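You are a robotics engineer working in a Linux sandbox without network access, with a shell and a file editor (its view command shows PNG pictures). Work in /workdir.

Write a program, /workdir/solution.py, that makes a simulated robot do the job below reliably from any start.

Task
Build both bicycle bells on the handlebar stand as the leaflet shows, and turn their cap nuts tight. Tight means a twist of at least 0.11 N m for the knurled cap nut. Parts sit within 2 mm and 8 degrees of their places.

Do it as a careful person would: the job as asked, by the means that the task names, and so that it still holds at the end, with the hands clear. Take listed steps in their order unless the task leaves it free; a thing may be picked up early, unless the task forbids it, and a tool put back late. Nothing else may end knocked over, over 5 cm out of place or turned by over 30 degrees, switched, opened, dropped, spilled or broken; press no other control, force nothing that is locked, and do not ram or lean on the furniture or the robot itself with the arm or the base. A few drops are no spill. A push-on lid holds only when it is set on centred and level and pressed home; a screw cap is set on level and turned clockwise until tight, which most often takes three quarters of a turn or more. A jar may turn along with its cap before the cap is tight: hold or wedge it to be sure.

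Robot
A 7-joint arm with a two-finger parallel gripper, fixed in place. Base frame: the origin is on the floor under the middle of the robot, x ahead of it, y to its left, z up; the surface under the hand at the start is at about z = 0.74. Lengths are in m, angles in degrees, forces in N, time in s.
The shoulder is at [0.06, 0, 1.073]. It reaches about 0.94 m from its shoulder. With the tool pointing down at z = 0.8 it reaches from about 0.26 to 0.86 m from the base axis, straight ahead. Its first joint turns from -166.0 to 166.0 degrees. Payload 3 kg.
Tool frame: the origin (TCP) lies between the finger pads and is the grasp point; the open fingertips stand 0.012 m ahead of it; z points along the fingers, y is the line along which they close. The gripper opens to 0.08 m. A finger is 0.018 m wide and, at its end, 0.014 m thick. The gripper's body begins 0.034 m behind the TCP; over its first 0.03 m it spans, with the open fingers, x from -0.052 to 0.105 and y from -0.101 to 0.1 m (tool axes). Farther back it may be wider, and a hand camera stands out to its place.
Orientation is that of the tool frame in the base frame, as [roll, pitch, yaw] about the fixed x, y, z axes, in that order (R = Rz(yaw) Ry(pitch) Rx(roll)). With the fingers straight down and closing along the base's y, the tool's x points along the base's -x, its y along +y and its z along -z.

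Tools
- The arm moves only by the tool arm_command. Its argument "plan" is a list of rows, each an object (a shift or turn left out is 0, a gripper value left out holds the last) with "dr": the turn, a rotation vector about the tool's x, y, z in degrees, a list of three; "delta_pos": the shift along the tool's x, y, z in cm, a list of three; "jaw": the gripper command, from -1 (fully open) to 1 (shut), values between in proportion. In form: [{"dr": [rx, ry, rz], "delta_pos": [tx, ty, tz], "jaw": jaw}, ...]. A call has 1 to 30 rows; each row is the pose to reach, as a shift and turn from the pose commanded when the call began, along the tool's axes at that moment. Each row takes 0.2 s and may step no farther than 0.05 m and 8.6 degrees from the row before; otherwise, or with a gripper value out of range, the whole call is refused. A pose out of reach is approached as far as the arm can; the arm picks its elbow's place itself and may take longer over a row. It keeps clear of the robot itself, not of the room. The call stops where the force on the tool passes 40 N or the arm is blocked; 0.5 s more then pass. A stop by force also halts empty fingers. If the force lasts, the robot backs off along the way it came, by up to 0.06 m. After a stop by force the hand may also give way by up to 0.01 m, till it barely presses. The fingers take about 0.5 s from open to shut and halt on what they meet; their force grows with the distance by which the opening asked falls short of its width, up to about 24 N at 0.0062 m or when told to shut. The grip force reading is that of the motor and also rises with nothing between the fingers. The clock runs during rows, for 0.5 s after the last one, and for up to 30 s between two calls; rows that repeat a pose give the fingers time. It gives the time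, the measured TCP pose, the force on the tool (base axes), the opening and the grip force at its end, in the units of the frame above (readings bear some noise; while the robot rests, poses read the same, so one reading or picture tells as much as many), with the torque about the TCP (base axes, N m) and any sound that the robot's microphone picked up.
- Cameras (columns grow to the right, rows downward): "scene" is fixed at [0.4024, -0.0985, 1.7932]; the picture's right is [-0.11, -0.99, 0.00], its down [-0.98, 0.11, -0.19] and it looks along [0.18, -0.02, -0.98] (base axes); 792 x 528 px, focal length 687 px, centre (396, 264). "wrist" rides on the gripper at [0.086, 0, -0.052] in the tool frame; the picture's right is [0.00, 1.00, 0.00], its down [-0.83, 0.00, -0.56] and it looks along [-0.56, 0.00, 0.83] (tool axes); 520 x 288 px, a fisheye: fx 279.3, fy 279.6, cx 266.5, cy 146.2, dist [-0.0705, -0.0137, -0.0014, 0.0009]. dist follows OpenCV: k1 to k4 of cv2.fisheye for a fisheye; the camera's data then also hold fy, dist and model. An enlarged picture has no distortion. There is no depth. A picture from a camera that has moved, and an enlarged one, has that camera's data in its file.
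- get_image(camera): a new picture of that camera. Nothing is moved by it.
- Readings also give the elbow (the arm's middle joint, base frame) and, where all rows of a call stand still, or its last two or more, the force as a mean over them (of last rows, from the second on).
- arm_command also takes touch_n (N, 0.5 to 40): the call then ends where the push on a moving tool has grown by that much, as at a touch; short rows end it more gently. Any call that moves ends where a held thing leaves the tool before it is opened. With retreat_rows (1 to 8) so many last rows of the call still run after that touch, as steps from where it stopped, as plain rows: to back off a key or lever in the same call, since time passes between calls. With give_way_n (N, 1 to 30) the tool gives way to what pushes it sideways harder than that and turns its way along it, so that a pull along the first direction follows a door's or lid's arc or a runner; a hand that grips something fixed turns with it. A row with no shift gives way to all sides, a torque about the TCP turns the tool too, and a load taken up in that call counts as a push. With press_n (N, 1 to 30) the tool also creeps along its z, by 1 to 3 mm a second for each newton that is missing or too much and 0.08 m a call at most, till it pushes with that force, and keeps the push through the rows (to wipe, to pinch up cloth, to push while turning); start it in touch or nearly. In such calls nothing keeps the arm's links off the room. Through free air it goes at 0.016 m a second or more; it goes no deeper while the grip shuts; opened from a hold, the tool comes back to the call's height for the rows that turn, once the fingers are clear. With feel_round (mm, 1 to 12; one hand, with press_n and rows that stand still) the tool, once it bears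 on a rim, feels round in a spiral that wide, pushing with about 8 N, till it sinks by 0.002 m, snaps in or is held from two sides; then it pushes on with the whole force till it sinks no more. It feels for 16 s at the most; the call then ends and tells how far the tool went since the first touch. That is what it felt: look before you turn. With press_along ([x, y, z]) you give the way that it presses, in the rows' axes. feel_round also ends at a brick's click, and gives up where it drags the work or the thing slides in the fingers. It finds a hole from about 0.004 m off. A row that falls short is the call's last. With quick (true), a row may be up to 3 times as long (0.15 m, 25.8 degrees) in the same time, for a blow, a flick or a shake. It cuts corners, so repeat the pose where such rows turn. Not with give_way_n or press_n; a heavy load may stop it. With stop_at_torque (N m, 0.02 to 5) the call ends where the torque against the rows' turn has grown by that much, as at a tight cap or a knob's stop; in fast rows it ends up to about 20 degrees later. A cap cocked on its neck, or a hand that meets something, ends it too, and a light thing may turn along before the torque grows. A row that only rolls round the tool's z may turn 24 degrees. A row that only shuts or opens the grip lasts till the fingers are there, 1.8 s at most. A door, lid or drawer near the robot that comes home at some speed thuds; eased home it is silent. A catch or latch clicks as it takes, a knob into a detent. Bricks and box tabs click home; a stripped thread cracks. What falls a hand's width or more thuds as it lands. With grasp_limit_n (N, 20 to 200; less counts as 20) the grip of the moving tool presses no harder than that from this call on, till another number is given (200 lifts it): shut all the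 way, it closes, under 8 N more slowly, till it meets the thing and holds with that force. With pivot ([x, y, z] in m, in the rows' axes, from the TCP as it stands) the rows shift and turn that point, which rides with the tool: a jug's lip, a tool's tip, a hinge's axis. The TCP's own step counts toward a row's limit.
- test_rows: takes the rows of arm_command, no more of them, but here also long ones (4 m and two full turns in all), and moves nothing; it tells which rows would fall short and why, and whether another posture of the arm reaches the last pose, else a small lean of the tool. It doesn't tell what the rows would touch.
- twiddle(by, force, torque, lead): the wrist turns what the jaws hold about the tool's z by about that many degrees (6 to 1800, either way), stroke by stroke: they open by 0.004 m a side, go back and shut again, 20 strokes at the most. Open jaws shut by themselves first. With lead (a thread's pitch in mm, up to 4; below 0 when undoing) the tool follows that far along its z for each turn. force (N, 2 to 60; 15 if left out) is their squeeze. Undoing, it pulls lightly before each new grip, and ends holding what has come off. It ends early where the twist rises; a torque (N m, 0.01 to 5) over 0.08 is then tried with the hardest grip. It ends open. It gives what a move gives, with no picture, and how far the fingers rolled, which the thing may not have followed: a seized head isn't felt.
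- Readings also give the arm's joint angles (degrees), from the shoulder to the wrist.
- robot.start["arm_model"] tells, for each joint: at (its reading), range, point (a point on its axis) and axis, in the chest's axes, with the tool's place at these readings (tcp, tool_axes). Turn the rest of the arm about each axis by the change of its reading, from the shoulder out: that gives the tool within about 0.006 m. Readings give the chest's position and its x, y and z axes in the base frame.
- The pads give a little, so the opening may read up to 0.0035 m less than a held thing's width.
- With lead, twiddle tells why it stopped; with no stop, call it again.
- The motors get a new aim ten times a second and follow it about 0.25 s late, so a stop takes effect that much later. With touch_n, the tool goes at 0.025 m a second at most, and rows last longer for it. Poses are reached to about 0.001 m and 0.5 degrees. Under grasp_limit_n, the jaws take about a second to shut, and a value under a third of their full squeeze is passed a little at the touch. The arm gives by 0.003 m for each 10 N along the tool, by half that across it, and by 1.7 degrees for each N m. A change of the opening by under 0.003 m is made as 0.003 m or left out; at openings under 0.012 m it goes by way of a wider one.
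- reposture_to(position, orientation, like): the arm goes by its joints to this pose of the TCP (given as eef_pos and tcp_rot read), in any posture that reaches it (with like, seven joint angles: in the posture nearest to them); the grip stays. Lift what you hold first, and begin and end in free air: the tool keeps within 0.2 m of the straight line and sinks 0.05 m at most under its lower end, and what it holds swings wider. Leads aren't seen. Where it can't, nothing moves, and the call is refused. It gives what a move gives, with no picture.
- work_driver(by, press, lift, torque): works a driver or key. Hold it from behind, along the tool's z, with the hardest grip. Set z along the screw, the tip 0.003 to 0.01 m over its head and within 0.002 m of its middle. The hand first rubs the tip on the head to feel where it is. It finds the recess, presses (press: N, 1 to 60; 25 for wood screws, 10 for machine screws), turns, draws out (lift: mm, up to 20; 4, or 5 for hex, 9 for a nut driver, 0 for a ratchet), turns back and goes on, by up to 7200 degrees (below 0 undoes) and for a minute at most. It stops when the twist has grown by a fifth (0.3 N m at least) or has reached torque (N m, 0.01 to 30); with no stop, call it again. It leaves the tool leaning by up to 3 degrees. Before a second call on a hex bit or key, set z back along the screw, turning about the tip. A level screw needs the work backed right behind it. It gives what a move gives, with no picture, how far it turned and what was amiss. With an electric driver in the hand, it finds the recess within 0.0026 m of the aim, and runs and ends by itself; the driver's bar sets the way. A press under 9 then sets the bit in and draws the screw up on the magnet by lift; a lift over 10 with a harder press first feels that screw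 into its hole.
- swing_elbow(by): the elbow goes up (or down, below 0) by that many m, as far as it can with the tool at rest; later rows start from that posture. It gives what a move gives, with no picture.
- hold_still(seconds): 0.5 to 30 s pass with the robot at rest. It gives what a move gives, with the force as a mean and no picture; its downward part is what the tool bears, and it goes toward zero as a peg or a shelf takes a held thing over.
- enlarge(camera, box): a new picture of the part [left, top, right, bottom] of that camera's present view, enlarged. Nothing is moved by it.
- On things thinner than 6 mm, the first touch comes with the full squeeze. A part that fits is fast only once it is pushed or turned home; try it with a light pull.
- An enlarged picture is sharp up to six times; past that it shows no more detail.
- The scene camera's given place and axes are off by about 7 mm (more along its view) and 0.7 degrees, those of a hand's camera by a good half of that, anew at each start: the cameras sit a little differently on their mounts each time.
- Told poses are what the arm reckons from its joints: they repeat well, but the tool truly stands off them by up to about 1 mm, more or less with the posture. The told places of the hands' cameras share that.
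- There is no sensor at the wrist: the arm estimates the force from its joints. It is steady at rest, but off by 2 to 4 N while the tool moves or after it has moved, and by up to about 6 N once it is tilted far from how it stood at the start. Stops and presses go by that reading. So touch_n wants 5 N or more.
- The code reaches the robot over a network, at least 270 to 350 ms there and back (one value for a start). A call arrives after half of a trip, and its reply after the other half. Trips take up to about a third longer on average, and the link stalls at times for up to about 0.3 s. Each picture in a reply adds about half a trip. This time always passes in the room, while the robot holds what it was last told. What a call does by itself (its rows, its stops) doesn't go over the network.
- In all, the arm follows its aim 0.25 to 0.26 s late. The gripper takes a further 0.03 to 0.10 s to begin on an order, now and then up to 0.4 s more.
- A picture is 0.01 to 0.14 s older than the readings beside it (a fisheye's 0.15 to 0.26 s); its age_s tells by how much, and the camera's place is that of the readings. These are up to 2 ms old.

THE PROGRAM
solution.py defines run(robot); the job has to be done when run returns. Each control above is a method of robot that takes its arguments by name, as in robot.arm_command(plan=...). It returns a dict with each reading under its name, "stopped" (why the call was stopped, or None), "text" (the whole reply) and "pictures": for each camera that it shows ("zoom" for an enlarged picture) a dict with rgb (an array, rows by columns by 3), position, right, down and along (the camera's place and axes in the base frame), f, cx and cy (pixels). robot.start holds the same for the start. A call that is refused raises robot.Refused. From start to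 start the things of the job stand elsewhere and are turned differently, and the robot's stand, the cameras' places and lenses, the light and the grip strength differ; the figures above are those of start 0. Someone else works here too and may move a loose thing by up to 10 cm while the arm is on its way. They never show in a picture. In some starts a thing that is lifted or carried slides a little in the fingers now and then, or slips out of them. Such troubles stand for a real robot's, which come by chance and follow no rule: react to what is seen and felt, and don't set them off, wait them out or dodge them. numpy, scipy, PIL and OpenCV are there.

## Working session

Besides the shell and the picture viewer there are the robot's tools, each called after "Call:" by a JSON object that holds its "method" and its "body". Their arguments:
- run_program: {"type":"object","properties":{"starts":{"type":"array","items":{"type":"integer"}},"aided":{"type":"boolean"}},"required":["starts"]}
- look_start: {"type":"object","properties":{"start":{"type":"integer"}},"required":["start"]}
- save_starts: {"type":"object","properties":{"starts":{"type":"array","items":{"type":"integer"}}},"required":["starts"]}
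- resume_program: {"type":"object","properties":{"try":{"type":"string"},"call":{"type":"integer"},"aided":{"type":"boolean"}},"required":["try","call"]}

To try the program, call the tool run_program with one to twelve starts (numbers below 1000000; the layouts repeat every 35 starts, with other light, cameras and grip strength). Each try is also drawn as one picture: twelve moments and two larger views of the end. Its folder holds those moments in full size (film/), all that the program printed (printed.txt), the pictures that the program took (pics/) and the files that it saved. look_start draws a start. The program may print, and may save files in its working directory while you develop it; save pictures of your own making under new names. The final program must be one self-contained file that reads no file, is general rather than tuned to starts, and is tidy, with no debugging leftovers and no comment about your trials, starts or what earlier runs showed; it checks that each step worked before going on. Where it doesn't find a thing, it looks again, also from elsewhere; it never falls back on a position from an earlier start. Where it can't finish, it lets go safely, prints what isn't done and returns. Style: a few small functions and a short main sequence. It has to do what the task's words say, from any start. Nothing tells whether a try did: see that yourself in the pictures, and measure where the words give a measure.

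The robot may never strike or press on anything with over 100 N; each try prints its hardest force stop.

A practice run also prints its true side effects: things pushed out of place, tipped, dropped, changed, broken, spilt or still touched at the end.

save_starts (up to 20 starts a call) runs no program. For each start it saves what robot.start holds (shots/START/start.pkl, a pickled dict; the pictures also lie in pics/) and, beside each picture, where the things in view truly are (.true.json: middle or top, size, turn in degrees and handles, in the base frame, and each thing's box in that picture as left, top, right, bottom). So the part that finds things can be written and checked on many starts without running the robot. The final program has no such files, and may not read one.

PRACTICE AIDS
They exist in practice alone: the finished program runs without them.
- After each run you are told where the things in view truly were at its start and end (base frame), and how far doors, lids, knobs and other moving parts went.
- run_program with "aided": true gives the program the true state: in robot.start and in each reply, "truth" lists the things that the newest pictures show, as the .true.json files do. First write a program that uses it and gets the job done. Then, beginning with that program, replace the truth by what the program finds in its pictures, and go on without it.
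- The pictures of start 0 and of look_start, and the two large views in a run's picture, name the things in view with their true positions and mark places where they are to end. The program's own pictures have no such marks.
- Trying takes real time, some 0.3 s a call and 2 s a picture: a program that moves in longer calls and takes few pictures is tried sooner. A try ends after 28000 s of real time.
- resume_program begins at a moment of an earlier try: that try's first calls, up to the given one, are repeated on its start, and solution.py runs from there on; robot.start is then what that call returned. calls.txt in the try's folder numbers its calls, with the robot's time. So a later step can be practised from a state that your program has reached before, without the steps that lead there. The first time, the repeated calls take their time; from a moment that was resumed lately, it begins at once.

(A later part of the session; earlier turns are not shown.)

```bash
cd /workdir && ls && wc -l src/*.py && cat build.py x/debug.py
```

```text
H.pkl
base.py
build.py
dev.py
m2.py
m_fing.py
m_parts.py
m_stand.py
mont.py
o1.txt
o2.txt
p0.bak
p25.bak
p5.bak
pics
poses0.pkl
poses25.pkl
poses5.pkl
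runs
shape.py
shots
solution.py
src
stand.pkl
start0
summ.py
summ2.py
t1.py
t2.py
t_plan.py
t_pose.py
t_room.py
tri.py
v
x
   72 src/a_geom.py
   85 src/b_solid.py
  102 src/c_parts.py
   67 src/d_fit.py
  178 src/e_see.py
  114 src/f_arm.py
   74 src/g_eye.py
  114 src/h_room.py
  156 src/i_plan.py
  159 src/j_work.py
  219 src/k_job.py
   15 src/z_run.py
 1355 total
import glob,sys,re
parts=sorted(glob.glob('/workdir/src/[a-z]_*.py'))+['/workdir/'+a for a in sys.argv[1:]]
text='\n\n\n'.join(open(f).read().strip() for f in parts)+'\n'
if len(sys.argv)==1: text=''.join(l for l in text.splitlines(True) if not l.rstrip().endswith('#D'))
open('/workdir/solution.py','w').write(text)
import pickle,time,sys,traceback
LOG=[]; OUT=open('trace.txt','w'); BUILDER=[]
_print=print
def print(*a,loud=False):
    _print(*a,file=OUT); OUT.flush()
    if loud or str(a[0]).startswith('Not done'): _print(*a)
def say(who,*a,loud=False):
    print('%4.0f #%d'%(who.arm.reply['time_s'],len(LOG)-1),*[np.round(v,3 if 'examine' in a[0] else 1) if isinstance(v,(np.ndarray,list)) else v for v in a],loud=loud)
def _wrap():
    init=Shot.__init__
    def new(self,picture,eye):
        init(self,picture,eye)
        self.n=len(LOG)
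        LOG.append(dict({k:v for k,v in picture.items() if k!='rgb'},jpg=cv2.imencode('.png',picture['rgb'])[1],grip=eye.arm.opening,tcp=(self.tool[:3,3],self.tool[:3,:3]),q=eye.arm.angles,t=eye.arm.reply['time_s'],told_mount=eye.told_mount,mount=eye.mount,table=eye.table,fits=[]))
    Shot.__init__=new
    global refine
    old=refine
    def refine(kind,shots,where,reaches,*a,**k):
        r=old(kind,shots,where,reaches,*a,**k)
        if sys._getframe(1).f_code.co_name not in('find_pose','<genexpr>','held_pose') or reaches[0]==.7:
            for s in shots: LOG[s.n]['fits'].append((kind.name,where,r[0],r[1],s.camera))
        return r
    global find_pose
    oldf=find_pose
    def find_pose(kind,shots,guess,*a,**k):
        r=oldf(kind,shots,guess,*a,**k)
        for s in shots: LOG[s.n]['fits'].append((kind.name,shift(*guess),r[0],r[1],s.camera))
        return r
    note=Arm.note
    def n2(self,reply):
        ok=note(self,reply)
        if not ok and 'force on the tool changed' not in reply['stopped']: print('  STOP t=%.0f'%reply['time_s'],reply['stopped'][:200])
        for l in reply['text'].split('\n'):
            if any(w in l for w in('leant','sound','thud','click','crack','heard','short')) and not l.startswith('stopped'): print('  NOTE t=%.0f'%reply['time_s'],l[:150])
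        return ok
    Arm.note=n2
    binit=Builder.__init__
    def b2(self,robot): binit(self,robot); BUILDER.append(self)
    Builder.__init__=b2
_wrap()
np.set_printoptions(precision=4,suppress=True,linewidth=160)
_run=run
def run(robot):
    t0=time.process_time()
    try: _run(robot)
    except Exception: print(traceback.format_exc()[-900:],loud=True)
    finally:
        s=BUILDER[0]; print('end t=%.0f cpu %.0f shots %d'%(s.arm.reply['time_s'],time.process_time()-t0,len(LOG)),loud=True)
        pickle.dump(LOG,open('log.pkl','wb'))
        pickle.dump(dict(stand=s.stand,room={k:v for k,v in s.room.__dict__.items() if k in('frame',)},start={k:v for k,v in robot.start.items() if k!='pictures'}),open('extra.pkl','wb'))
```

```bash
cd /workdir && cat src/a_geom.py src/b_solid.py src/c_parts.py
```

```text
"""Builds two bicycle bells on the handlebar stand.

The hand camera finds every part by fitting a model of it to pictures. A part that lies on its side or upside
down is first turned over on a free patch of the table; then it is set on its pin and looked at again.
Poses are 4 x 4 matrices in metres; the models are written in millimetres.
"""
import collections
import copy
import itertools

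import cv2
import numpy as np
from scipy import ndimage
from scipy.spatial import ConvexHull
from scipy.spatial.transform import Rotation

MM = 0.001
X, Y, Z = np.eye(3)
inv, norm = np.linalg.inv, np.linalg.norm


# ---------------------------------------------------------------- poses

def pose(position=(0, 0, 0), rotation=np.eye(3)):
    matrix = np.eye(4)
    matrix[:3, :3], matrix[:3, 3] = rotation, position
    return matrix


def shift(x=0.0, y=0.0, z=0.0):
    return pose((x, y, z))


def raised(matrix, by):
    return shift(z=by) @ matrix


def turn(axis, degrees):
    return pose(rotation=cv2.Rodrigues(np.radians(degrees) * np.asarray(axis, float))[0])


def nudge(step):
    """The pose of three shifts and a rotation vector."""
    return pose(step[:3], cv2.Rodrigues(np.array(step[3:6], float))[0])


def rotvec(matrix):
    return Rotation.from_matrix(matrix[:3, :3]).as_rotvec()


def moved(matrix, points):
    return np.asarray(points) @ matrix[:3, :3].T + matrix[:3, 3]


def angle(a, b):
    return np.degrees(np.arctan2(norm(np.cross(a, b)), np.dot(a, b)))


def swing(a, b):
    """The least turn that takes direction a to direction b."""
    axis = np.cross(a, b)
    return turn(axis / norm(axis) if norm(axis) > 1e-9 else X, angle(a, b))


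def tilt(matrix):
    return angle(matrix[:3, 2], Z)


def bearing(vector):
    return np.degrees(np.arctan2(vector[1], vector[0]))


# ---------------------------------------------------------------- models

GROUND, PALE, DARK, BLUE, RED, YELLOW, MIRROR = range(7)


class Solid:
    """A convex body: its corners, its faces as planes, its paint and points along its sharp edges."""

    def __init__(self, corners, paint, creases=(), spacing=0.7):
        self.corners, self.paint, self.spacing, self.sunk = np.array(corners, float) * MM, paint, spacing * MM, 0.0
        self.planes = np.unique(ConvexHull(self.corners).equations.round(6), axis=0)
        self.creases = np.concatenate([np.zeros((0, 6))] + [along(np.array(line) * MM, self.spacing) for line in creases])


def along(line, spacing):
    """Evenly spaced points of a polyline, each followed by the line's direction there."""
    steps = np.diff(line, axis=0)
    lengths = norm(steps, axis=1) + 1e-12
    ends = np.cumsum(lengths)
    at = np.arange(spacing / 2, ends[-1], spacing)
    index = np.searchsorted(ends, at)
    direction = steps[index] / lengths[index, None]
    return np.hstack([line[index + 1] - direction * (ends[index] - at)[:, None], direction])


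def ring(radius, z, at=(0, 0)):
    turns = np.linspace(0, 2 * np.pi, 49 if radius > 9 else 25)
    return np.c_[at[0] + radius * np.cos(turns), at[1] + radius * np.sin(turns), z + 0 * turns]


def turned(profile, paint, at=(0, 0), sharp=True, spacing=0.7):
    """A round body from its (radius, height) profile."""
    rings = [ring(radius, z, at) for radius, z in profile]
    return Solid(np.concatenate(rings), paint, rings if sharp else (), spacing)


def hole(radius, z, chamfer=0.6):
    """The mouth of a hole in the face at height z; the edge of the bore is sunk into the part."""
    sunk = chamfer if z > 1 else -chamfer
    mouth = Solid(np.vstack([ring(radius + chamfer, z + side) for side in (-0.02, 0.02)]), DARK, [ring(radius, z - sunk)], 0.5)
    mouth.sunk = sunk * MM
    return mouth


def slab(outline, low, high, paint, spacing=0.7):
    rings = [[(x, y, z) for x, y in outline + outline[:1]] for z in (low, high)]
    return Solid(rings[0] + rings[1], paint, rings + [list(pair) for pair in zip(*rings)][1:], spacing)


def block(xs, ys, zs, paint, radius=0.0, spacing=0.7):
    """A box with rounded edges."""
    ball = np.array([v for v in itertools.product((-1, 0, 1), repeat=3) if any(v)], float)
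    ball *= radius / norm(ball, axis=1)[:, None]
    inner = np.array(list(itertools.product(*[(low + radius, high - radius) for low, high in (xs, ys, zs)])))
    return Solid((inner[:, None] + ball).reshape(-1, 3), paint, spacing=spacing)


def hidden(points, eye, solids):
    """Which points have one of the solids between them and the eye."""
    result = np.zeros(len(points), bool)
    for solid in solids:
        normals, offsets = solid.planes[:, :3], solid.planes[:, 3] + 0.08 * MM
        at_point, at_eye = points @ normals.T + offsets, normals @ eye + offsets
        open_to = np.flatnonzero(~((at_point > 0) & (at_eye > 0)).any(axis=1))
        at_point = at_point[open_to]
        crossing = at_point / (at_point - at_eye + 1e-15)
        enters = np.where(at_point > 0, crossing, 0).max(axis=1, initial=0)
        result[open_to] |= enters < np.where(at_eye > 0, crossing, 1).min(axis=1, initial=1)
    return result


def visible_edges(solids, to_camera, blockers=()):
    """Points and directions of the outlines and creases that a camera sees; blockers are (solids, their pose)."""
    found = []
    for solid in solids:
        seen = moved(to_camera, solid.corners)
        rim = cv2.convexHull(np.float32(1000 * seen[:, :2] / seen[:, 2:]), returnPoints=False)[:, 0]
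        rim = along(solid.corners[np.r_[rim, rim[0]]], solid.spacing)
        found += [np.c_[rim, rim[:, :3]], np.c_[solid.creases, solid.creases[:, :3] + solid.sunk * Z]]
    found, eye = np.concatenate(found), inv(to_camera)[:3, 3]
    for others, where in [*blockers, (solids, np.eye(4))]:
        found = found[~hidden(moved(inv(where), found[:, 6:]), moved(inv(where), eye), others)]
    return found[:, :3], found[:, 3:6]


# Where the pads may take a part: the middle between them, their distance, half the extent of what they touch, the
# turns about the part's axis, and the lowest height for the fingertips on its seat (None if it isn't seated so).
Grip = collections.namedtuple("Grip", "centre width half_x half_z yaws floor")


def round_grip(height, width, half_z, floor):
    return [Grip((0, 0, height), width, 0.5, half_z, range(0, 360, 15), floor)]


class Kind:
    """A kind of part. Its z axis runs up through its hole, as it sits in the finished bell.

    paints gives the area in square millimetres that each paint shows from above; turns tells in how many ways
    the part fits its seat, 0 for a round one.
    """

    def __init__(self, name, solids, paints, grips, turns=0):
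        self.name, self.solids, self.paints, self.grips, self.turns = name, solids, paints, grips, turns
        self.corners = np.concatenate([solid.corners for solid in solids])
        self.middle = (self.corners.min(axis=0) + self.corners.max(axis=0)) / 2
        self.size = np.ptp(self.corners, axis=0).max()


def toothed(radius, low, high, teeth, paint):
    """A gear wheel: a disc with the outlines of its teeth as creases."""
    turns = (np.arange(teeth)[:, None] + (-0.33, -0.12, 0.12, 0.33)) * 2 * np.pi / teeth
    radii, rims = radius + np.array([0, 1, 1, 0]), [ring(radius, low), ring(radius, high)]
    tops = np.stack([radii * np.cos(turns), radii * np.sin(turns), high - 0.4 + 0 * turns], axis=2)
    return Solid(np.vstack(rims), paint, [*tops, *(tops - (high - low - 0.8) * Z)], 0.5)


def rectangle(x0, x1, half_width):
    return [(x0, -half_width), (x1, -half_width), (x1, half_width), (x0, half_width)]


def dome(name, paint):
    profile = [(29.2, 0), (29.25, 6), (28.6, 11), (26.4, 15), (22, 18), (17, 20), (11, 21.3), (3.5, 21.7)]
    shell = Solid(np.vstack([ring(*step) for step in profile]), paint, [ring(27.8, 0)], 1.2)
    return Kind(name, [shell, hole(2.7, 21.7, 0.25)], {paint: 2700}, round_grip(5, 58, 3, -2))


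LEVER = Kind("thumb lever", [
    block((-34.15, -22.05), (-7.05, 7.05), (0, 15.9), PALE, 1.8), slab(rectangle(-23, -3, 3.5), 0, 2.8, PALE),
    slab([(3, -2.25), (21.3, -4.85), (21.3, 4.85), (3, 2.25)], 0, 2.8, PALE),
    turned([(5, 0), (5, 6.7)], PALE), hole(2.22, 6.7), hole(2.22, 0)], {PALE: 480},
    [Grip((-28.1, 0, 8), 14, 4, 4, (0, 180), 0), Grip((-6.4, 0, 2), 55.4, 3.5, 2, (90, 270), None)], turns=1)
GEAR = Kind("gear", [toothed(10, 4.1, 8.05, 26, BLUE), turned([(3.4, 0), (3.4, 4.1)], BLUE), hole(2.23, 8.05), hole(2.23, 0)],
            {BLUE: 380}, round_grip(6, 20.3, 1.8, 3.2))
STRIKER = Kind("striker", [
    slab(rectangle(-21, 21, 5.95), 4.9, 6.9, PALE), turned([(4.3, 0), (4.3, 5)], MIRROR),
    turned([(6.55, 4.9), (6.55, 8.3)], PALE), hole(2.75, 8.3), hole(2.75, 0),
    *[turned([(r, 6.9), (r, top)], paint, (x, 0)) for x in (-17, 17) for r, top, paint in ((5.15, 8.45, YELLOW), (1.95, 9.3, PALE))]],
    {PALE: 350, YELLOW: 130},
    [*[Grip((x, 0, 5.9), 12, 7.5, 1, (0, 180), 2.7) for x in (-13, 13)], Grip((0, 0, 6.8), 44, 2, 1.6, (90, 270), None)], turns=2)
SPACER = Kind("spacer", [turned([(5.65, 0), (6.03, 0.4), (6.03, 7.7), (5.65, 8.1)], DARK, sharp=False), hole(2.76, 8.1), hole(2.76, 0)],
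              {DARK: 140}, round_grip(4.05, 12, 3, 0.7))
DOMES = [dome("red dome", RED), dome("brass dome", YELLOW)]
NUT = Kind("cap nut", [turned([(7.72, 0), (7.72, 8.45)], MIRROR), turned([(7.7, 8.45), (6.05, 11.45), (0.1, 13)], PALE), hole(2.6, 0)],
           {PALE: 130, DARK: 70}, round_grip(5.5, 15.2, 3, 1.5))

# The stand's x axis runs along its bar; the levers point to -y. A bell's origin is the middle of its plate.
BELLS = [shift(x * MM, 0, 67.4 * MM) for x in (-55.05, 55.05)]
LEVER_SEAT = shift(0, -17.08 * MM) @ turn(Z, 56.7)
GEAR_SEAT = shift(14.66 * MM, 5.27 * MM)


def bell_base():
    def at(seat, x=0, y=0):
        return tuple(moved(seat, (x * MM, y * MM, 0))[:2] / MM)
    return [turned([(26.03, -2.9), (26.03, 0)], DARK, spacing=1),
            slab([at(LEVER_SEAT, *corner) for corner in rectangle(-20.8, -6, 7.9)], -2.9, 0, DARK),
            turned([(4, 0), (4, 3.8)], PALE), turned([(2.5, 0), (2.5, 33.6), (1.3, 35.6)], MIRROR),
            *[turned([(2, 0), (2, top - 0.8), (1.4, top)], MIRROR, at(seat)) for seat, top in ((LEVER_SEAT, 9.2), (GEAR_SEAT, 8.7))],
            *[turned([(1.5, 0), (1.5, 3.5)], DARK, at(LEVER_SEAT, -16, y)) for y in (-6.5, 6.5)]]


def placed(solids, where):
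    """Copies of the solids at another pose."""
    copies = [copy.copy(solid) for solid in solids]
    for solid in copies:
        solid.corners, solid.planes = moved(where, solid.corners), solid.planes @ inv(where)
        solid.creases = np.hstack([moved(where, solid.creases[:, :3]), solid.creases[:, 3:] @ where[:3, :3].T])
    return copies


STAND = [block((-110, 110), (-45, 45), (0, 15.5), BLUE, 2, spacing=3),
         *[block((x - 6, x + 6), (-15, 15), (10, 66), BLUE, 2, spacing=3) for x in (-99.2, 99.2)],
         *placed([turned([(11, -115), (11, 115)], MIRROR, spacing=30)], shift(z=50 * MM) @ turn(Y, 90))]
BELL_BASES = [placed(bell_base(), bell) for bell in BELLS]
WHOLE_STAND = Kind("stand", STAND + BELL_BASES[0] + BELL_BASES[1], {BLUE: 0}, [], turns=1)


def fingers(opening):
    """Both fingers in the tool's axes: the pad, the steel behind it and the shank."""
    def piece(paint, side, *sections):
        corners = [(x, side * (opening / MM / 2 + y), z) for half, z, *ys in sections for y in ys for x in (-half, half)]
        return Solid(corners, paint)
    return [piece(paint, side, *sections) for side in (-1, 1) for paint, *sections in (
        (DARK, (9.07, 10.85, 0.2, 9.46), (9.07, -4.5, 0.2, 9.5)), (PALE, (9.07, 10.85, 9.46, 14.25), (9.07, -4.5, 9.5, 14.5)),
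        (PALE, (9.07, -4.5, 8.3, 15.5), (10.5, -25, 15, 29)))]
```

```bash
cd /workdir && cat src/d_fit.py src/e_see.py src/f_arm.py
```

```text
# ---------------------------------------------------------------- fitting models to pictures

def pixels(shot, points):
    """Where points, given in the camera's axes, fall in its picture."""
    return shot.focal * points[..., :2] / np.maximum(points[..., 2:], 1e-3) + shot.centre


def edge_profiles(shot, to_camera, points, directions, reach):
    """For model edge points: pixels, normals and the picture's relative contrast along each normal."""
    at = pixels(shot, moved(to_camera, points))
    tangent = pixels(shot, moved(to_camera, points + directions * 0.1 * MM)) - at
    tangent /= norm(tangent, axis=1)[:, None] + 1e-12
    normal = tangent @ [[0, 1], [-1, 0]]
    steps = np.arange(-reach - 1, reach + 2)[None, :, None]
    lines = [np.float32(at[:, None] + steps * normal[:, None] + side * tangent[:, None]) for side in (-2, 0, 2)]
    colour = sum(cv2.remap(shot.smooth, line, None, cv2.INTER_LINEAR, borderMode=cv2.BORDER_REPLICATE) for line in lines) / 3
    brightness = ndimage.uniform_filter1d(colour.mean(axis=2), 9, axis=1)[:, 1:-1]
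    contrast = norm(colour[:, 2:] - colour[:, :-2], axis=2)
    contrast[((at < 3) | (at > np.array(shot.smooth.shape[1::-1]) - 4)).any(axis=1)] = 0
    return at, normal, contrast, contrast / (brightness + 30)


def match_edges(shot, solids, to_camera, blockers, reach):
    """Pairs the model's edge points with the picture's edges up to reach (m) away: points, pixels, normals, weights."""
    points, directions = visible_edges(solids, to_camera, blockers)
    if not len(points):
        return points, np.zeros((0, 2)), np.zeros((0, 2)), np.zeros(0)
    reach = int(max(3, reach * shot.focal / max(moved(to_camera, points)[:, 2].mean(), 0.02)))
    at, normal, contrast, relative = edge_profiles(shot, to_camera, points, directions, reach)
    clarity = (relative ** 2 / (relative ** 2 + 0.12 ** 2))[:, 1:-1]
    peaks = (contrast[:, 1:-1] > contrast[:, :-2]) & (contrast[:, 1:-1] >= contrast[:, 2:])
    best = (peaks * clarity * np.exp(-(np.arange(1 - reach, reach) / reach) ** 2)).argmax(axis=1)
    rows = np.arange(len(at))
    before, top, after = (contrast[rows, best + k] for k in range(3))
    offset = best + 1 - reach + np.clip(0.5 * (before - after) / np.minimum(before - 2 * top + after, -1e-6), -1, 1)
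    return points, at + offset[:, None] * normal, normal, (peaks * clarity)[rows, best]


def fit(scenes, place, spread, reaches):
    """Adjusts parameters until the models' edges lie on the pictures' edges.

    scenes holds (shot, solids, blockers); place(parameters) gives each scene's model-to-camera pose; spread is how
    far from zero each parameter is expected. Returns the parameters and the share of edges that the pictures show.
    """
    x, spread = np.zeros(len(spread)), np.array(spread, float)
    for reach in reaches:
        pairs = [match_edges(shot, solids, to_camera, blockers, reach * MM)
                 for (shot, solids, blockers), to_camera in zip(scenes, place(x))]
        clarity = np.concatenate([pair[3] for pair in pairs])

        def misses(values):
            gaps = []
            for (shot, _, _), to_camera, (points, at, normal, _) in zip(scenes, place(values), pairs):
                seen = moved(to_camera, points)
                gaps.append(((pixels(shot, seen) - at) * normal).sum(axis=1) * seen[:, 2] / shot.focal / MM)
            return np.concatenate(gaps)

        slopes = np.stack([misses(x + step) - misses(x) for step in np.eye(len(x)) * 1e-6], axis=1) / 1e-6
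        miss, step, scale = misses(x), np.zeros(len(x)), 0.3 * reach
        for _ in range(4):
            weight = clarity / (1 + ((miss + slopes @ step) / scale) ** 2) ** 2 / (3 * scale) ** 2
            normal_matrix = slopes.T * weight @ slopes + np.diag(spread ** -2)
            step = -np.linalg.solve(normal_matrix, slopes.T * weight @ miss + x / spread ** 2)
        x = x + step
    return x, (clarity * np.exp(-(misses(x) / 0.25) ** 2)).sum() / max(len(clarity), 1)


# ---------------------------------------------------------------- colours

TABLE, WOOD, ORANGE, UNSEEN = GROUND, 7, 8, 9


def colour_features(image):
    """Redness, blueness and brightness, all logarithmic."""
    logs = np.log(image + 4)
    return logs[..., 0] - logs[..., 1], logs[..., 2] - logs[..., 1], logs.mean(axis=2)


def table_colour(image):
    red, blue, bright = colour_features(image)
    green = (red < -0.1) & (blue < 0.05)
    return np.array([np.median(feature[green]) for feature in (red, blue, bright)]) if green.mean() > 0.1 else None


def paint_labels(image, table):
    """Sorts the pixels by paint; the table's colour sets the white balance."""
    red, blue, bright = colour_features(image)
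    red, blue = red - (table[0] + 0.245), blue - (table[1] + 0.12)
    labels = np.where(bright > table[2] - 0.15, PALE, DARK).astype(np.uint8)
    labels[(red < -0.12) & (bright > table[2] - 0.85)] = TABLE
    labels[(red > 0.14) & (blue < -0.1)] = WOOD
    labels[(red > 0.37) & (blue < -0.3)] = ORANGE
    labels[blue > 0.14] = BLUE
    labels[red > 0.58] = RED
    labels[(blue < -0.6) & (red < -0.75 * blue)] = YELLOW
    near = [cv2.dilate(np.uint8(labels == paint), np.ones((5, 5))) > 0 for paint in (TABLE, WOOD)]
    labels[near[0] & near[1] & (labels == np.clip(labels, PALE, DARK)) & (blue < -0.08) & (bright < table[2] + 0.3)] = WOOD
    return labels


def outline(shot, solid, to_camera, scale=1.0, origin=(0, 0)):
    """A solid's outline in a picture, in sixteenths of a pixel."""
    points = (pixels(shot, moved(to_camera, solid.corners)) - origin) * scale
    return cv2.convexHull(np.int32(np.clip(points, -1e5, 1e5) * 16))


def painted(shot, solids, to_camera, scale, origin, size):
    """A small drawing of the solids' paints."""
    canvas, eye = np.zeros((size, size), np.uint8), inv(to_camera)[:3, 3]
    for solid in sorted(solids, key=lambda s: s.corners[:, 2].max() if eye[2] > 0 else -s.corners[:, 2].min()):
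        if np.ptp(solid.corners[:, 2]) > 0.1 * MM or (eye[2] > solid.corners[0, 2]) == (solid.corners[0, 2] > MM):
            cv2.fillConvexPoly(canvas, outline(shot, solid, to_camera, scale, origin), solid.paint, shift=4)
    return canvas


def paint_gains(labels, paint):
    """How much each pixel speaks for or against a surface of this paint."""
    gains = np.full(UNSEEN + 1, -0.4, np.float32)
    gains[[TABLE, WOOD]], gains[UNSEEN], gains[paint] = -0.7, 0, 1
    if paint == MIRROR:
        gains[:], gains[[PALE, DARK]] = -0.05, 0.5
    elif paint != PALE:
        gains[PALE] = 0
    if paint in (PALE, BLUE):
        gains[DARK] = 0.1
    if paint == YELLOW:
        gains[[WOOD, ORANGE, RED]] = -0.25, 0, 0
    return gains[labels]


def orientations(kind):
    """Ways in which a part may lie."""
    if kind.turns:
        return [turn(Z, yaw) @ turn(Y, pitch) @ turn(X, roll) for yaw in range(0, 360 // kind.turns, 12)
                for roll in (0, 35, -35, 75, -75, 100, -100, 180) for pitch in ((0, 17, -17) if abs(roll) < 40 else (0,))]
    leans = {GEAR: (16, 33, 60, 90, 120, 150), SPACER: (30, 60, 90), NUT: (25, 60, 90, 125, 160)}.get(kind, (10, 20, 35))
    return [np.eye(4), turn(X, 180)] + [turn(Z, yaw) @ turn(X, lean) for lean in leans for yaw in range(0, 360, 20)]


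def nearest_point(shots, spots, guess):
    """The point that the shots show at these pixels; along a single ray it stays near the guess."""
    matrix, vector = np.eye(3) * 1e-4, guess * 1e-4
    for shot, spot in zip(shots, spots):
        ray = shot.camera[:3, :3] @ np.r_[(spot - shot.centre) / shot.focal, 1]
        across = np.eye(3) - np.outer(ray, ray) / ray.dot(ray)
        matrix, vector = matrix + across, vector + across @ shot.camera[:3, 3]
    return np.linalg.solve(matrix, vector)


def paint_search(kind, shots, guess, turns, slack):
    """For each orientation, the place within slack of the guess where the paints agree best: (score, pose), best first."""
    paints, size, windows = sorted({solid.paint for solid in kind.solids}), 56, []
    for shot in shots:
        seen = moved(inv(shot.camera), guess)
        scale = 42 * seen[2] / (kind.size * shot.focal)
        margin = int(42 * slack / kind.size) + 1
        origin = pixels(shot, seen) - size / 2 / scale
        warp = np.c_[np.eye(2) * scale, margin - origin * scale]
        gains = [cv2.warpAffine(cv2.GaussianBlur(paint_gains(shot.labels, paint), (0, 0), 0.4 / scale), warp,
                                (size + 2 * margin,) * 2) for paint in paints]
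        windows.append((shot, scale, origin, margin, np.dstack(gains)))
    found = []
    for rotation in turns:
        where, score, spots = shift(*guess) @ rotation @ shift(*-kind.middle), 0, []
        for shot, scale, origin, margin, gains in windows:
            drawing = painted(shot, kind.solids, inv(shot.camera) @ where, scale, origin, size)
            _, best, _, corner = cv2.minMaxLoc(cv2.matchTemplate(gains, np.float32(drawing[..., None] == paints), cv2.TM_CCORR))
            score += best / len(shots)
            spots.append(origin + (size / 2 + np.array(corner) - margin) / scale)
        found.append((score, shift(*nearest_point(shots, spots, guess) - guess) @ where))
    return sorted(found, key=lambda item: -item[0])


def paint_agreement(kind, shot, where):
    """From about 1 for the right part in the right pose down to 0; its paint spilling over the outline counts against."""
    size, to_camera = shot.labels.shape[0], inv(shot.camera) @ where
    drawing = painted(shot, kind.solids, to_camera, 1, (0, 0), size)
    gains = sum(paint_gains(shot.labels[drawing == paint], paint).sum() for paint in {s.paint for s in kind.solids})
    reach = int(2.5 * MM * shot.focal / max(moved(to_camera, kind.middle)[2], 0.05))
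    around = (cv2.dilate(drawing, np.ones((2 * reach + 1,) * 2)) > 0) & (drawing == 0)
    area = ((drawing > 0) & (drawing != MIRROR) & (shot.labels != UNSEEN)).sum() + 0.3 * (drawing == MIRROR).sum()
    return (gains - np.isin(shot.labels[around], list(kind.paints)).sum()) / (area + 50)


def refine(kind, shots, where, reaches, spread=(3, 3, 10), blockers=(), line=None):
    """Fits a part's pose to the edges. Returns the pose and the share of edges seen.

    spread tells how far off the pose may be: across and along a line (the first line of sight) in mm, and in degrees.
    """
    middle = moved(where, kind.middle)
    axes = shift(*middle) @ swing(Z, middle - shots[0].camera[:3, 3] if line is None else line)
    scenes = [(shot, kind.solids, [(solids, inv(where) @ at) for solids, at in [(shot.fingers, shot.tool), *blockers]]) for shot in shots]
    cameras, back = [inv(shot.camera) @ axes for shot in shots], inv(axes) @ where
    x, share = fit(scenes, lambda x: [camera @ nudge(x) @ back for camera in cameras],
                   [spread[0] * MM, spread[0] * MM, spread[1] * MM, *np.radians([spread[2]] * 3)], reaches)
    return axes @ nudge(x) @ back, share


def tooth_turns(kind, where):
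    return [where @ turn(Z, yaw) for yaw in ((0, 4.6, 9.2) if kind is GEAR else (0,))]


def aimed_at_hole(shots, where):
    """Tips a dome until its hole lies on the darkest spot of the pictures."""
    centre = where @ shift(z=8 * MM)
    trials = np.array([centre @ nudge([0, 0, 0, *np.radians(lean), 0]) for lean in itertools.product(range(-36, 37, 3), repeat=2)])
    light = 0
    for shot in shots:
        seen = moved(inv(shot.camera), trials[:, :3, 3] + 13.4 * MM * trials[:, :3, 2])
        blurred = cv2.GaussianBlur(np.log(shot.smooth[..., 0] + 10), (0, 0), MM * shot.focal / max(seen[0, 2], 0.05))
        light += cv2.remap(blurred, np.float32(pixels(shot, seen))[None], None, cv2.INTER_LINEAR, borderValue=9)[0]
    return trials[light.argmin()] @ shift(z=-8 * MM)


def find_pose(kind, shots, guess, blockers=()):
    """The pose of a part that lies near the guess, the share of its edges seen and how well its paints agree."""
    guess = moved(paint_search(kind, shots, guess, orientations(kind)[::5], 0.035)[0][1], kind.middle)
    ranked = [where for _, where in paint_search(kind, shots, guess, orientations(kind), 0.004 + kind.size / 5)]
    distinct, axes = [next(where for where in ranked if tilt(where) < 1)], slice(0 if kind.turns == 1 else 2, 3)
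    for where in ranked:
        if len(distinct) < 12 and all(norm((where - other)[:3, axes]) > 0.45 for other in distinct):
            distinct.append(where)
    results = []
    for where in distinct:
        where, share = refine(kind, shots, where, (2.5, 2, 1.5, 1, 0.7, 0.5), blockers=blockers)
        if kind in DOMES and tilt(where) < 60:
            where, share = refine(kind, shots, aimed_at_hole(shots, where), (1.5, 1, 0.7, 0.5), blockers=blockers)
        results.append((share, np.mean([paint_agreement(kind, shot, where) for shot in shots]), where))
    share, agreement, where = max(results, key=lambda result: 2 * result[0] + result[1])
    where, share = max((refine(kind, shots, trial, (1, 0.7, 0.5, 0.4, 0.3), blockers=blockers) for trial in tooth_turns(kind, where)),
                       key=lambda result: result[1])
    if kind is SPACER and tilt(where) > 90:
        where = where @ shift(*2 * kind.middle) @ turn(X, 180)
    return where, share, agreement


def held_pose(kind, shot, held, blockers=()):
    """Where a held part is now, in the tool's axes, and the share of its edges seen; it may have slid or turned."""
    middle, results = shift(*moved(held, kind.middle)), []
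    for x, z, pitch in ((0, 0, 0), (2.5, 2.5, 0), (-2.5, -2.5, 0), (3, -2, 0), (-3, 2, 0), (0, 5, 0), (0, 0, 14), (0, 0, -14)):
        start = shot.tool @ shift(x * MM, 0, z * MM) @ middle @ turn(Y, pitch) @ inv(middle) @ held
        where, share = refine(kind, [shot], start, (2.5, 2, 1.5, 1, 0.7, 0.5), (3, 2, 6), blockers)
        results.append((share - 0.04 * any((x, z, pitch)), where))
    where, share = refine(kind, [shot], max(results, key=lambda result: result[0])[1], (0.7, 0.5, 0.4, 0.3), (2, 1.5, 5), blockers)
    return inv(shot.tool) @ where, share
# ---------------------------------------------------------------- the arm

FULLY_OPEN = 0.08
DOWN = turn(Y, 180)


def between(start, end, share):
    step = inv(start) @ end
    return start @ nudge(share * np.r_[step[:3, 3], rotvec(step)])


def spins(axis, point, radians):
    """Poses of turns about one line, one for each angle."""
    cross = np.cross(np.eye(3), axis)
    result = np.tile(np.eye(4), (len(radians), 1, 1))
    result[:, :3, :3] += np.sin(radians)[:, None, None] * cross + (1 - np.cos(radians))[:, None, None] * (cross @ cross)
    result[:, :3, 3] = point - result[:, :3, :3] @ point
    return result


class Joints:
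    """The arm's joints. The elbow is kept on top, because the tool's small errors change with the posture."""

    def __init__(self, start):
        model, chest = start["arm_model"], pose(start["chest position"], np.array(start["chest axes"]).T)
        self.zero, self.limits, self.points = np.array(model["at"]), np.array(model["range"]), moved(chest, model["point"])
        self.axes = np.array(model["axis"]) @ chest[:3, :3].T
        self.axes /= norm(self.axes, axis=1)[:, None]
        self.tool, self.shoulder = chest @ pose(model["tcp"], np.array(model["tool_axes"]).T), self.points[0]
        self.limits[[3, 5], 0] = 28, 6

    def chain(self, angles):
        """For rows of joint angles: the tool's poses and each joint's axis and point."""
        so_far, axes, points = np.tile(np.eye(4), (len(angles), 1, 1)), [], []
        for axis, point, change in zip(self.axes, self.points, np.radians(angles - self.zero).T):
            axes.append(so_far[:, :3, :3] @ axis)
            points.append(so_far[:, :3, :3] @ point + so_far[:, :3, 3])
            so_far = so_far @ spins(axis, point, change)
        return so_far @ self.tool, np.stack(axes, axis=1), np.stack(points, axis=1)

    def descend(self, tools, swivel, wrist):
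        """Joint angles that reach the poses with the third joint at swivel, and their room to the limits in degrees."""
        angles, free = np.tile([0.0, 30, swivel, 100, wrist, 50, 0], (len(tools), 1)), [0, 1, 3, 4, 5]
        angles[:, 0] = bearing((tools[:, :3, 3] - 0.15 * tools[:, :3, 2] - self.shoulder).T) - 0.6 * swivel
        for _ in range(12):
            now, axes, points = self.chain(angles)
            miss = np.hstack([tools[:, :3, 3] - now[:, :3, 3], 0.2 * (tools[:, :3, 2] - now[:, :3, 2])])
            slopes = np.dstack([np.cross(axes, now[:, None, :3, 3] - points), 0.2 * np.cross(axes, now[:, None, :3, 2])])[:, free]
            step = np.linalg.solve(slopes @ slopes.transpose(0, 2, 1) + 2e-5 * np.eye(5), slopes @ miss[..., None])[..., 0]
            angles[:, free] += np.degrees(step * 0.5 / np.maximum(abs(step).max(axis=1, keepdims=True), 0.5))
        roll = np.degrees(np.arctan2(*[(now[:, :3, k] * tools[:, :3, 0]).sum(axis=1) for k in (1, 0)]))
        middle = self.limits[6].mean()
        angles[:, 6] = (roll - middle + 180) % 360 - 180 + middle
        room = np.minimum(angles - self.limits[:, 0], self.limits[:, 1] - angles).min(axis=1)
        return angles, np.where(norm(miss, axis=1) < 0.5 * MM, room, -99)

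    def solve(self, tools):
        """Joint angles for tool poses and how awkward each posture is: 0 for an easy one, infinite if out of reach."""
        tools = np.reshape(tools, (-1, 4, 4))
        best, strain = np.zeros((len(tools), 7)), np.full(len(tools), np.inf)
        for swivel, wrist in ((0, 0), (25, -90), (-25, 90), (50, -100), (-50, 100)):
            todo = np.flatnonzero(strain > abs(swivel) / 40)
            angles, room = self.descend(tools[todo], swivel, wrist)
            cost = np.where(room > 0, abs(swivel) / 40 + np.maximum(0, 1 - room / 10) ** 2 * 2, np.inf)
            better = cost < strain[todo]
            best[todo[better]], strain[todo[better]] = angles[better], cost[better]
        return best, strain

    def facing(self, azimuth, radius, height, lean=0.0):
        """A tool pose at a distance from the shoulder's axis; the fingers point down and lean outward by so many degrees."""
        return shift(*self.shoulder[:2]) @ turn(Z, azimuth) @ shift(radius, 0, height) @ turn(Y, -lean) @ DOWN


class Arm:
    """Moves the tool and keeps the newest readings."""

    def __init__(self, robot):
        self.robot, self.joints, self.jaw = robot, Joints(robot.start), -1.0
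        self.note(robot.start)

    def note(self, reply):
        self.tool = pose(reply["eef_pos"], Rotation.from_euler("xyz", reply["tcp_rot"], degrees=True).as_matrix())
        self.angles, self.opening, self.reply = np.array(reply["joint angles"]), reply["grip_width"], reply
        return not reply["stopped"]

    def rows(self, ways, **options):
        plan = [{"delta_pos": list(100 * way[:3]), "dr": list(np.degrees(way[3:])), "jaw": self.jaw} for way in ways]
        return self.note(self.robot.arm_command(plan=plan, **options))

    def move(self, target, speed=0.15, **options):
        """A straight move; tells whether it ran without a stop."""
        while True:
            step = inv(self.tool) @ target
            way = np.r_[step[:3, 3], rotvec(step)]
            count = int(max(norm(way[:3]) / (0.2 * speed), np.degrees(norm(way[3:])) / 8)) + 1
            if count < 30:
                return self.rows([way * min(k / count, 1) for k in range(1, count + 2)], **options)
            if not self.rows([way * k / max(count, 31) for k in range(1, 31)], **options):
                return False
            if norm((inv(self.tool) @ target)[:3, 3]) > norm(way[:3]) - MM and norm(way[3:]) < 1:
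                return False

    def travel(self, target):
        """A move by the joints through free air."""
        angles = self.joints.solve(target)[0][0]
        orientation = Rotation.from_matrix(target[:3, :3]).as_euler("xyz", degrees=True)
        try:
            return self.note(self.robot.reposture_to(position=list(target[:3, 3]), orientation=list(orientation), like=list(angles)))
        except self.robot.Refused:
            return False

    def set_jaws(self, opening):
        self.jaw = float(np.clip(1 - 2 * opening / FULLY_OPEN, -1, 1))
        self.rows([np.zeros(6)] * 2)
```

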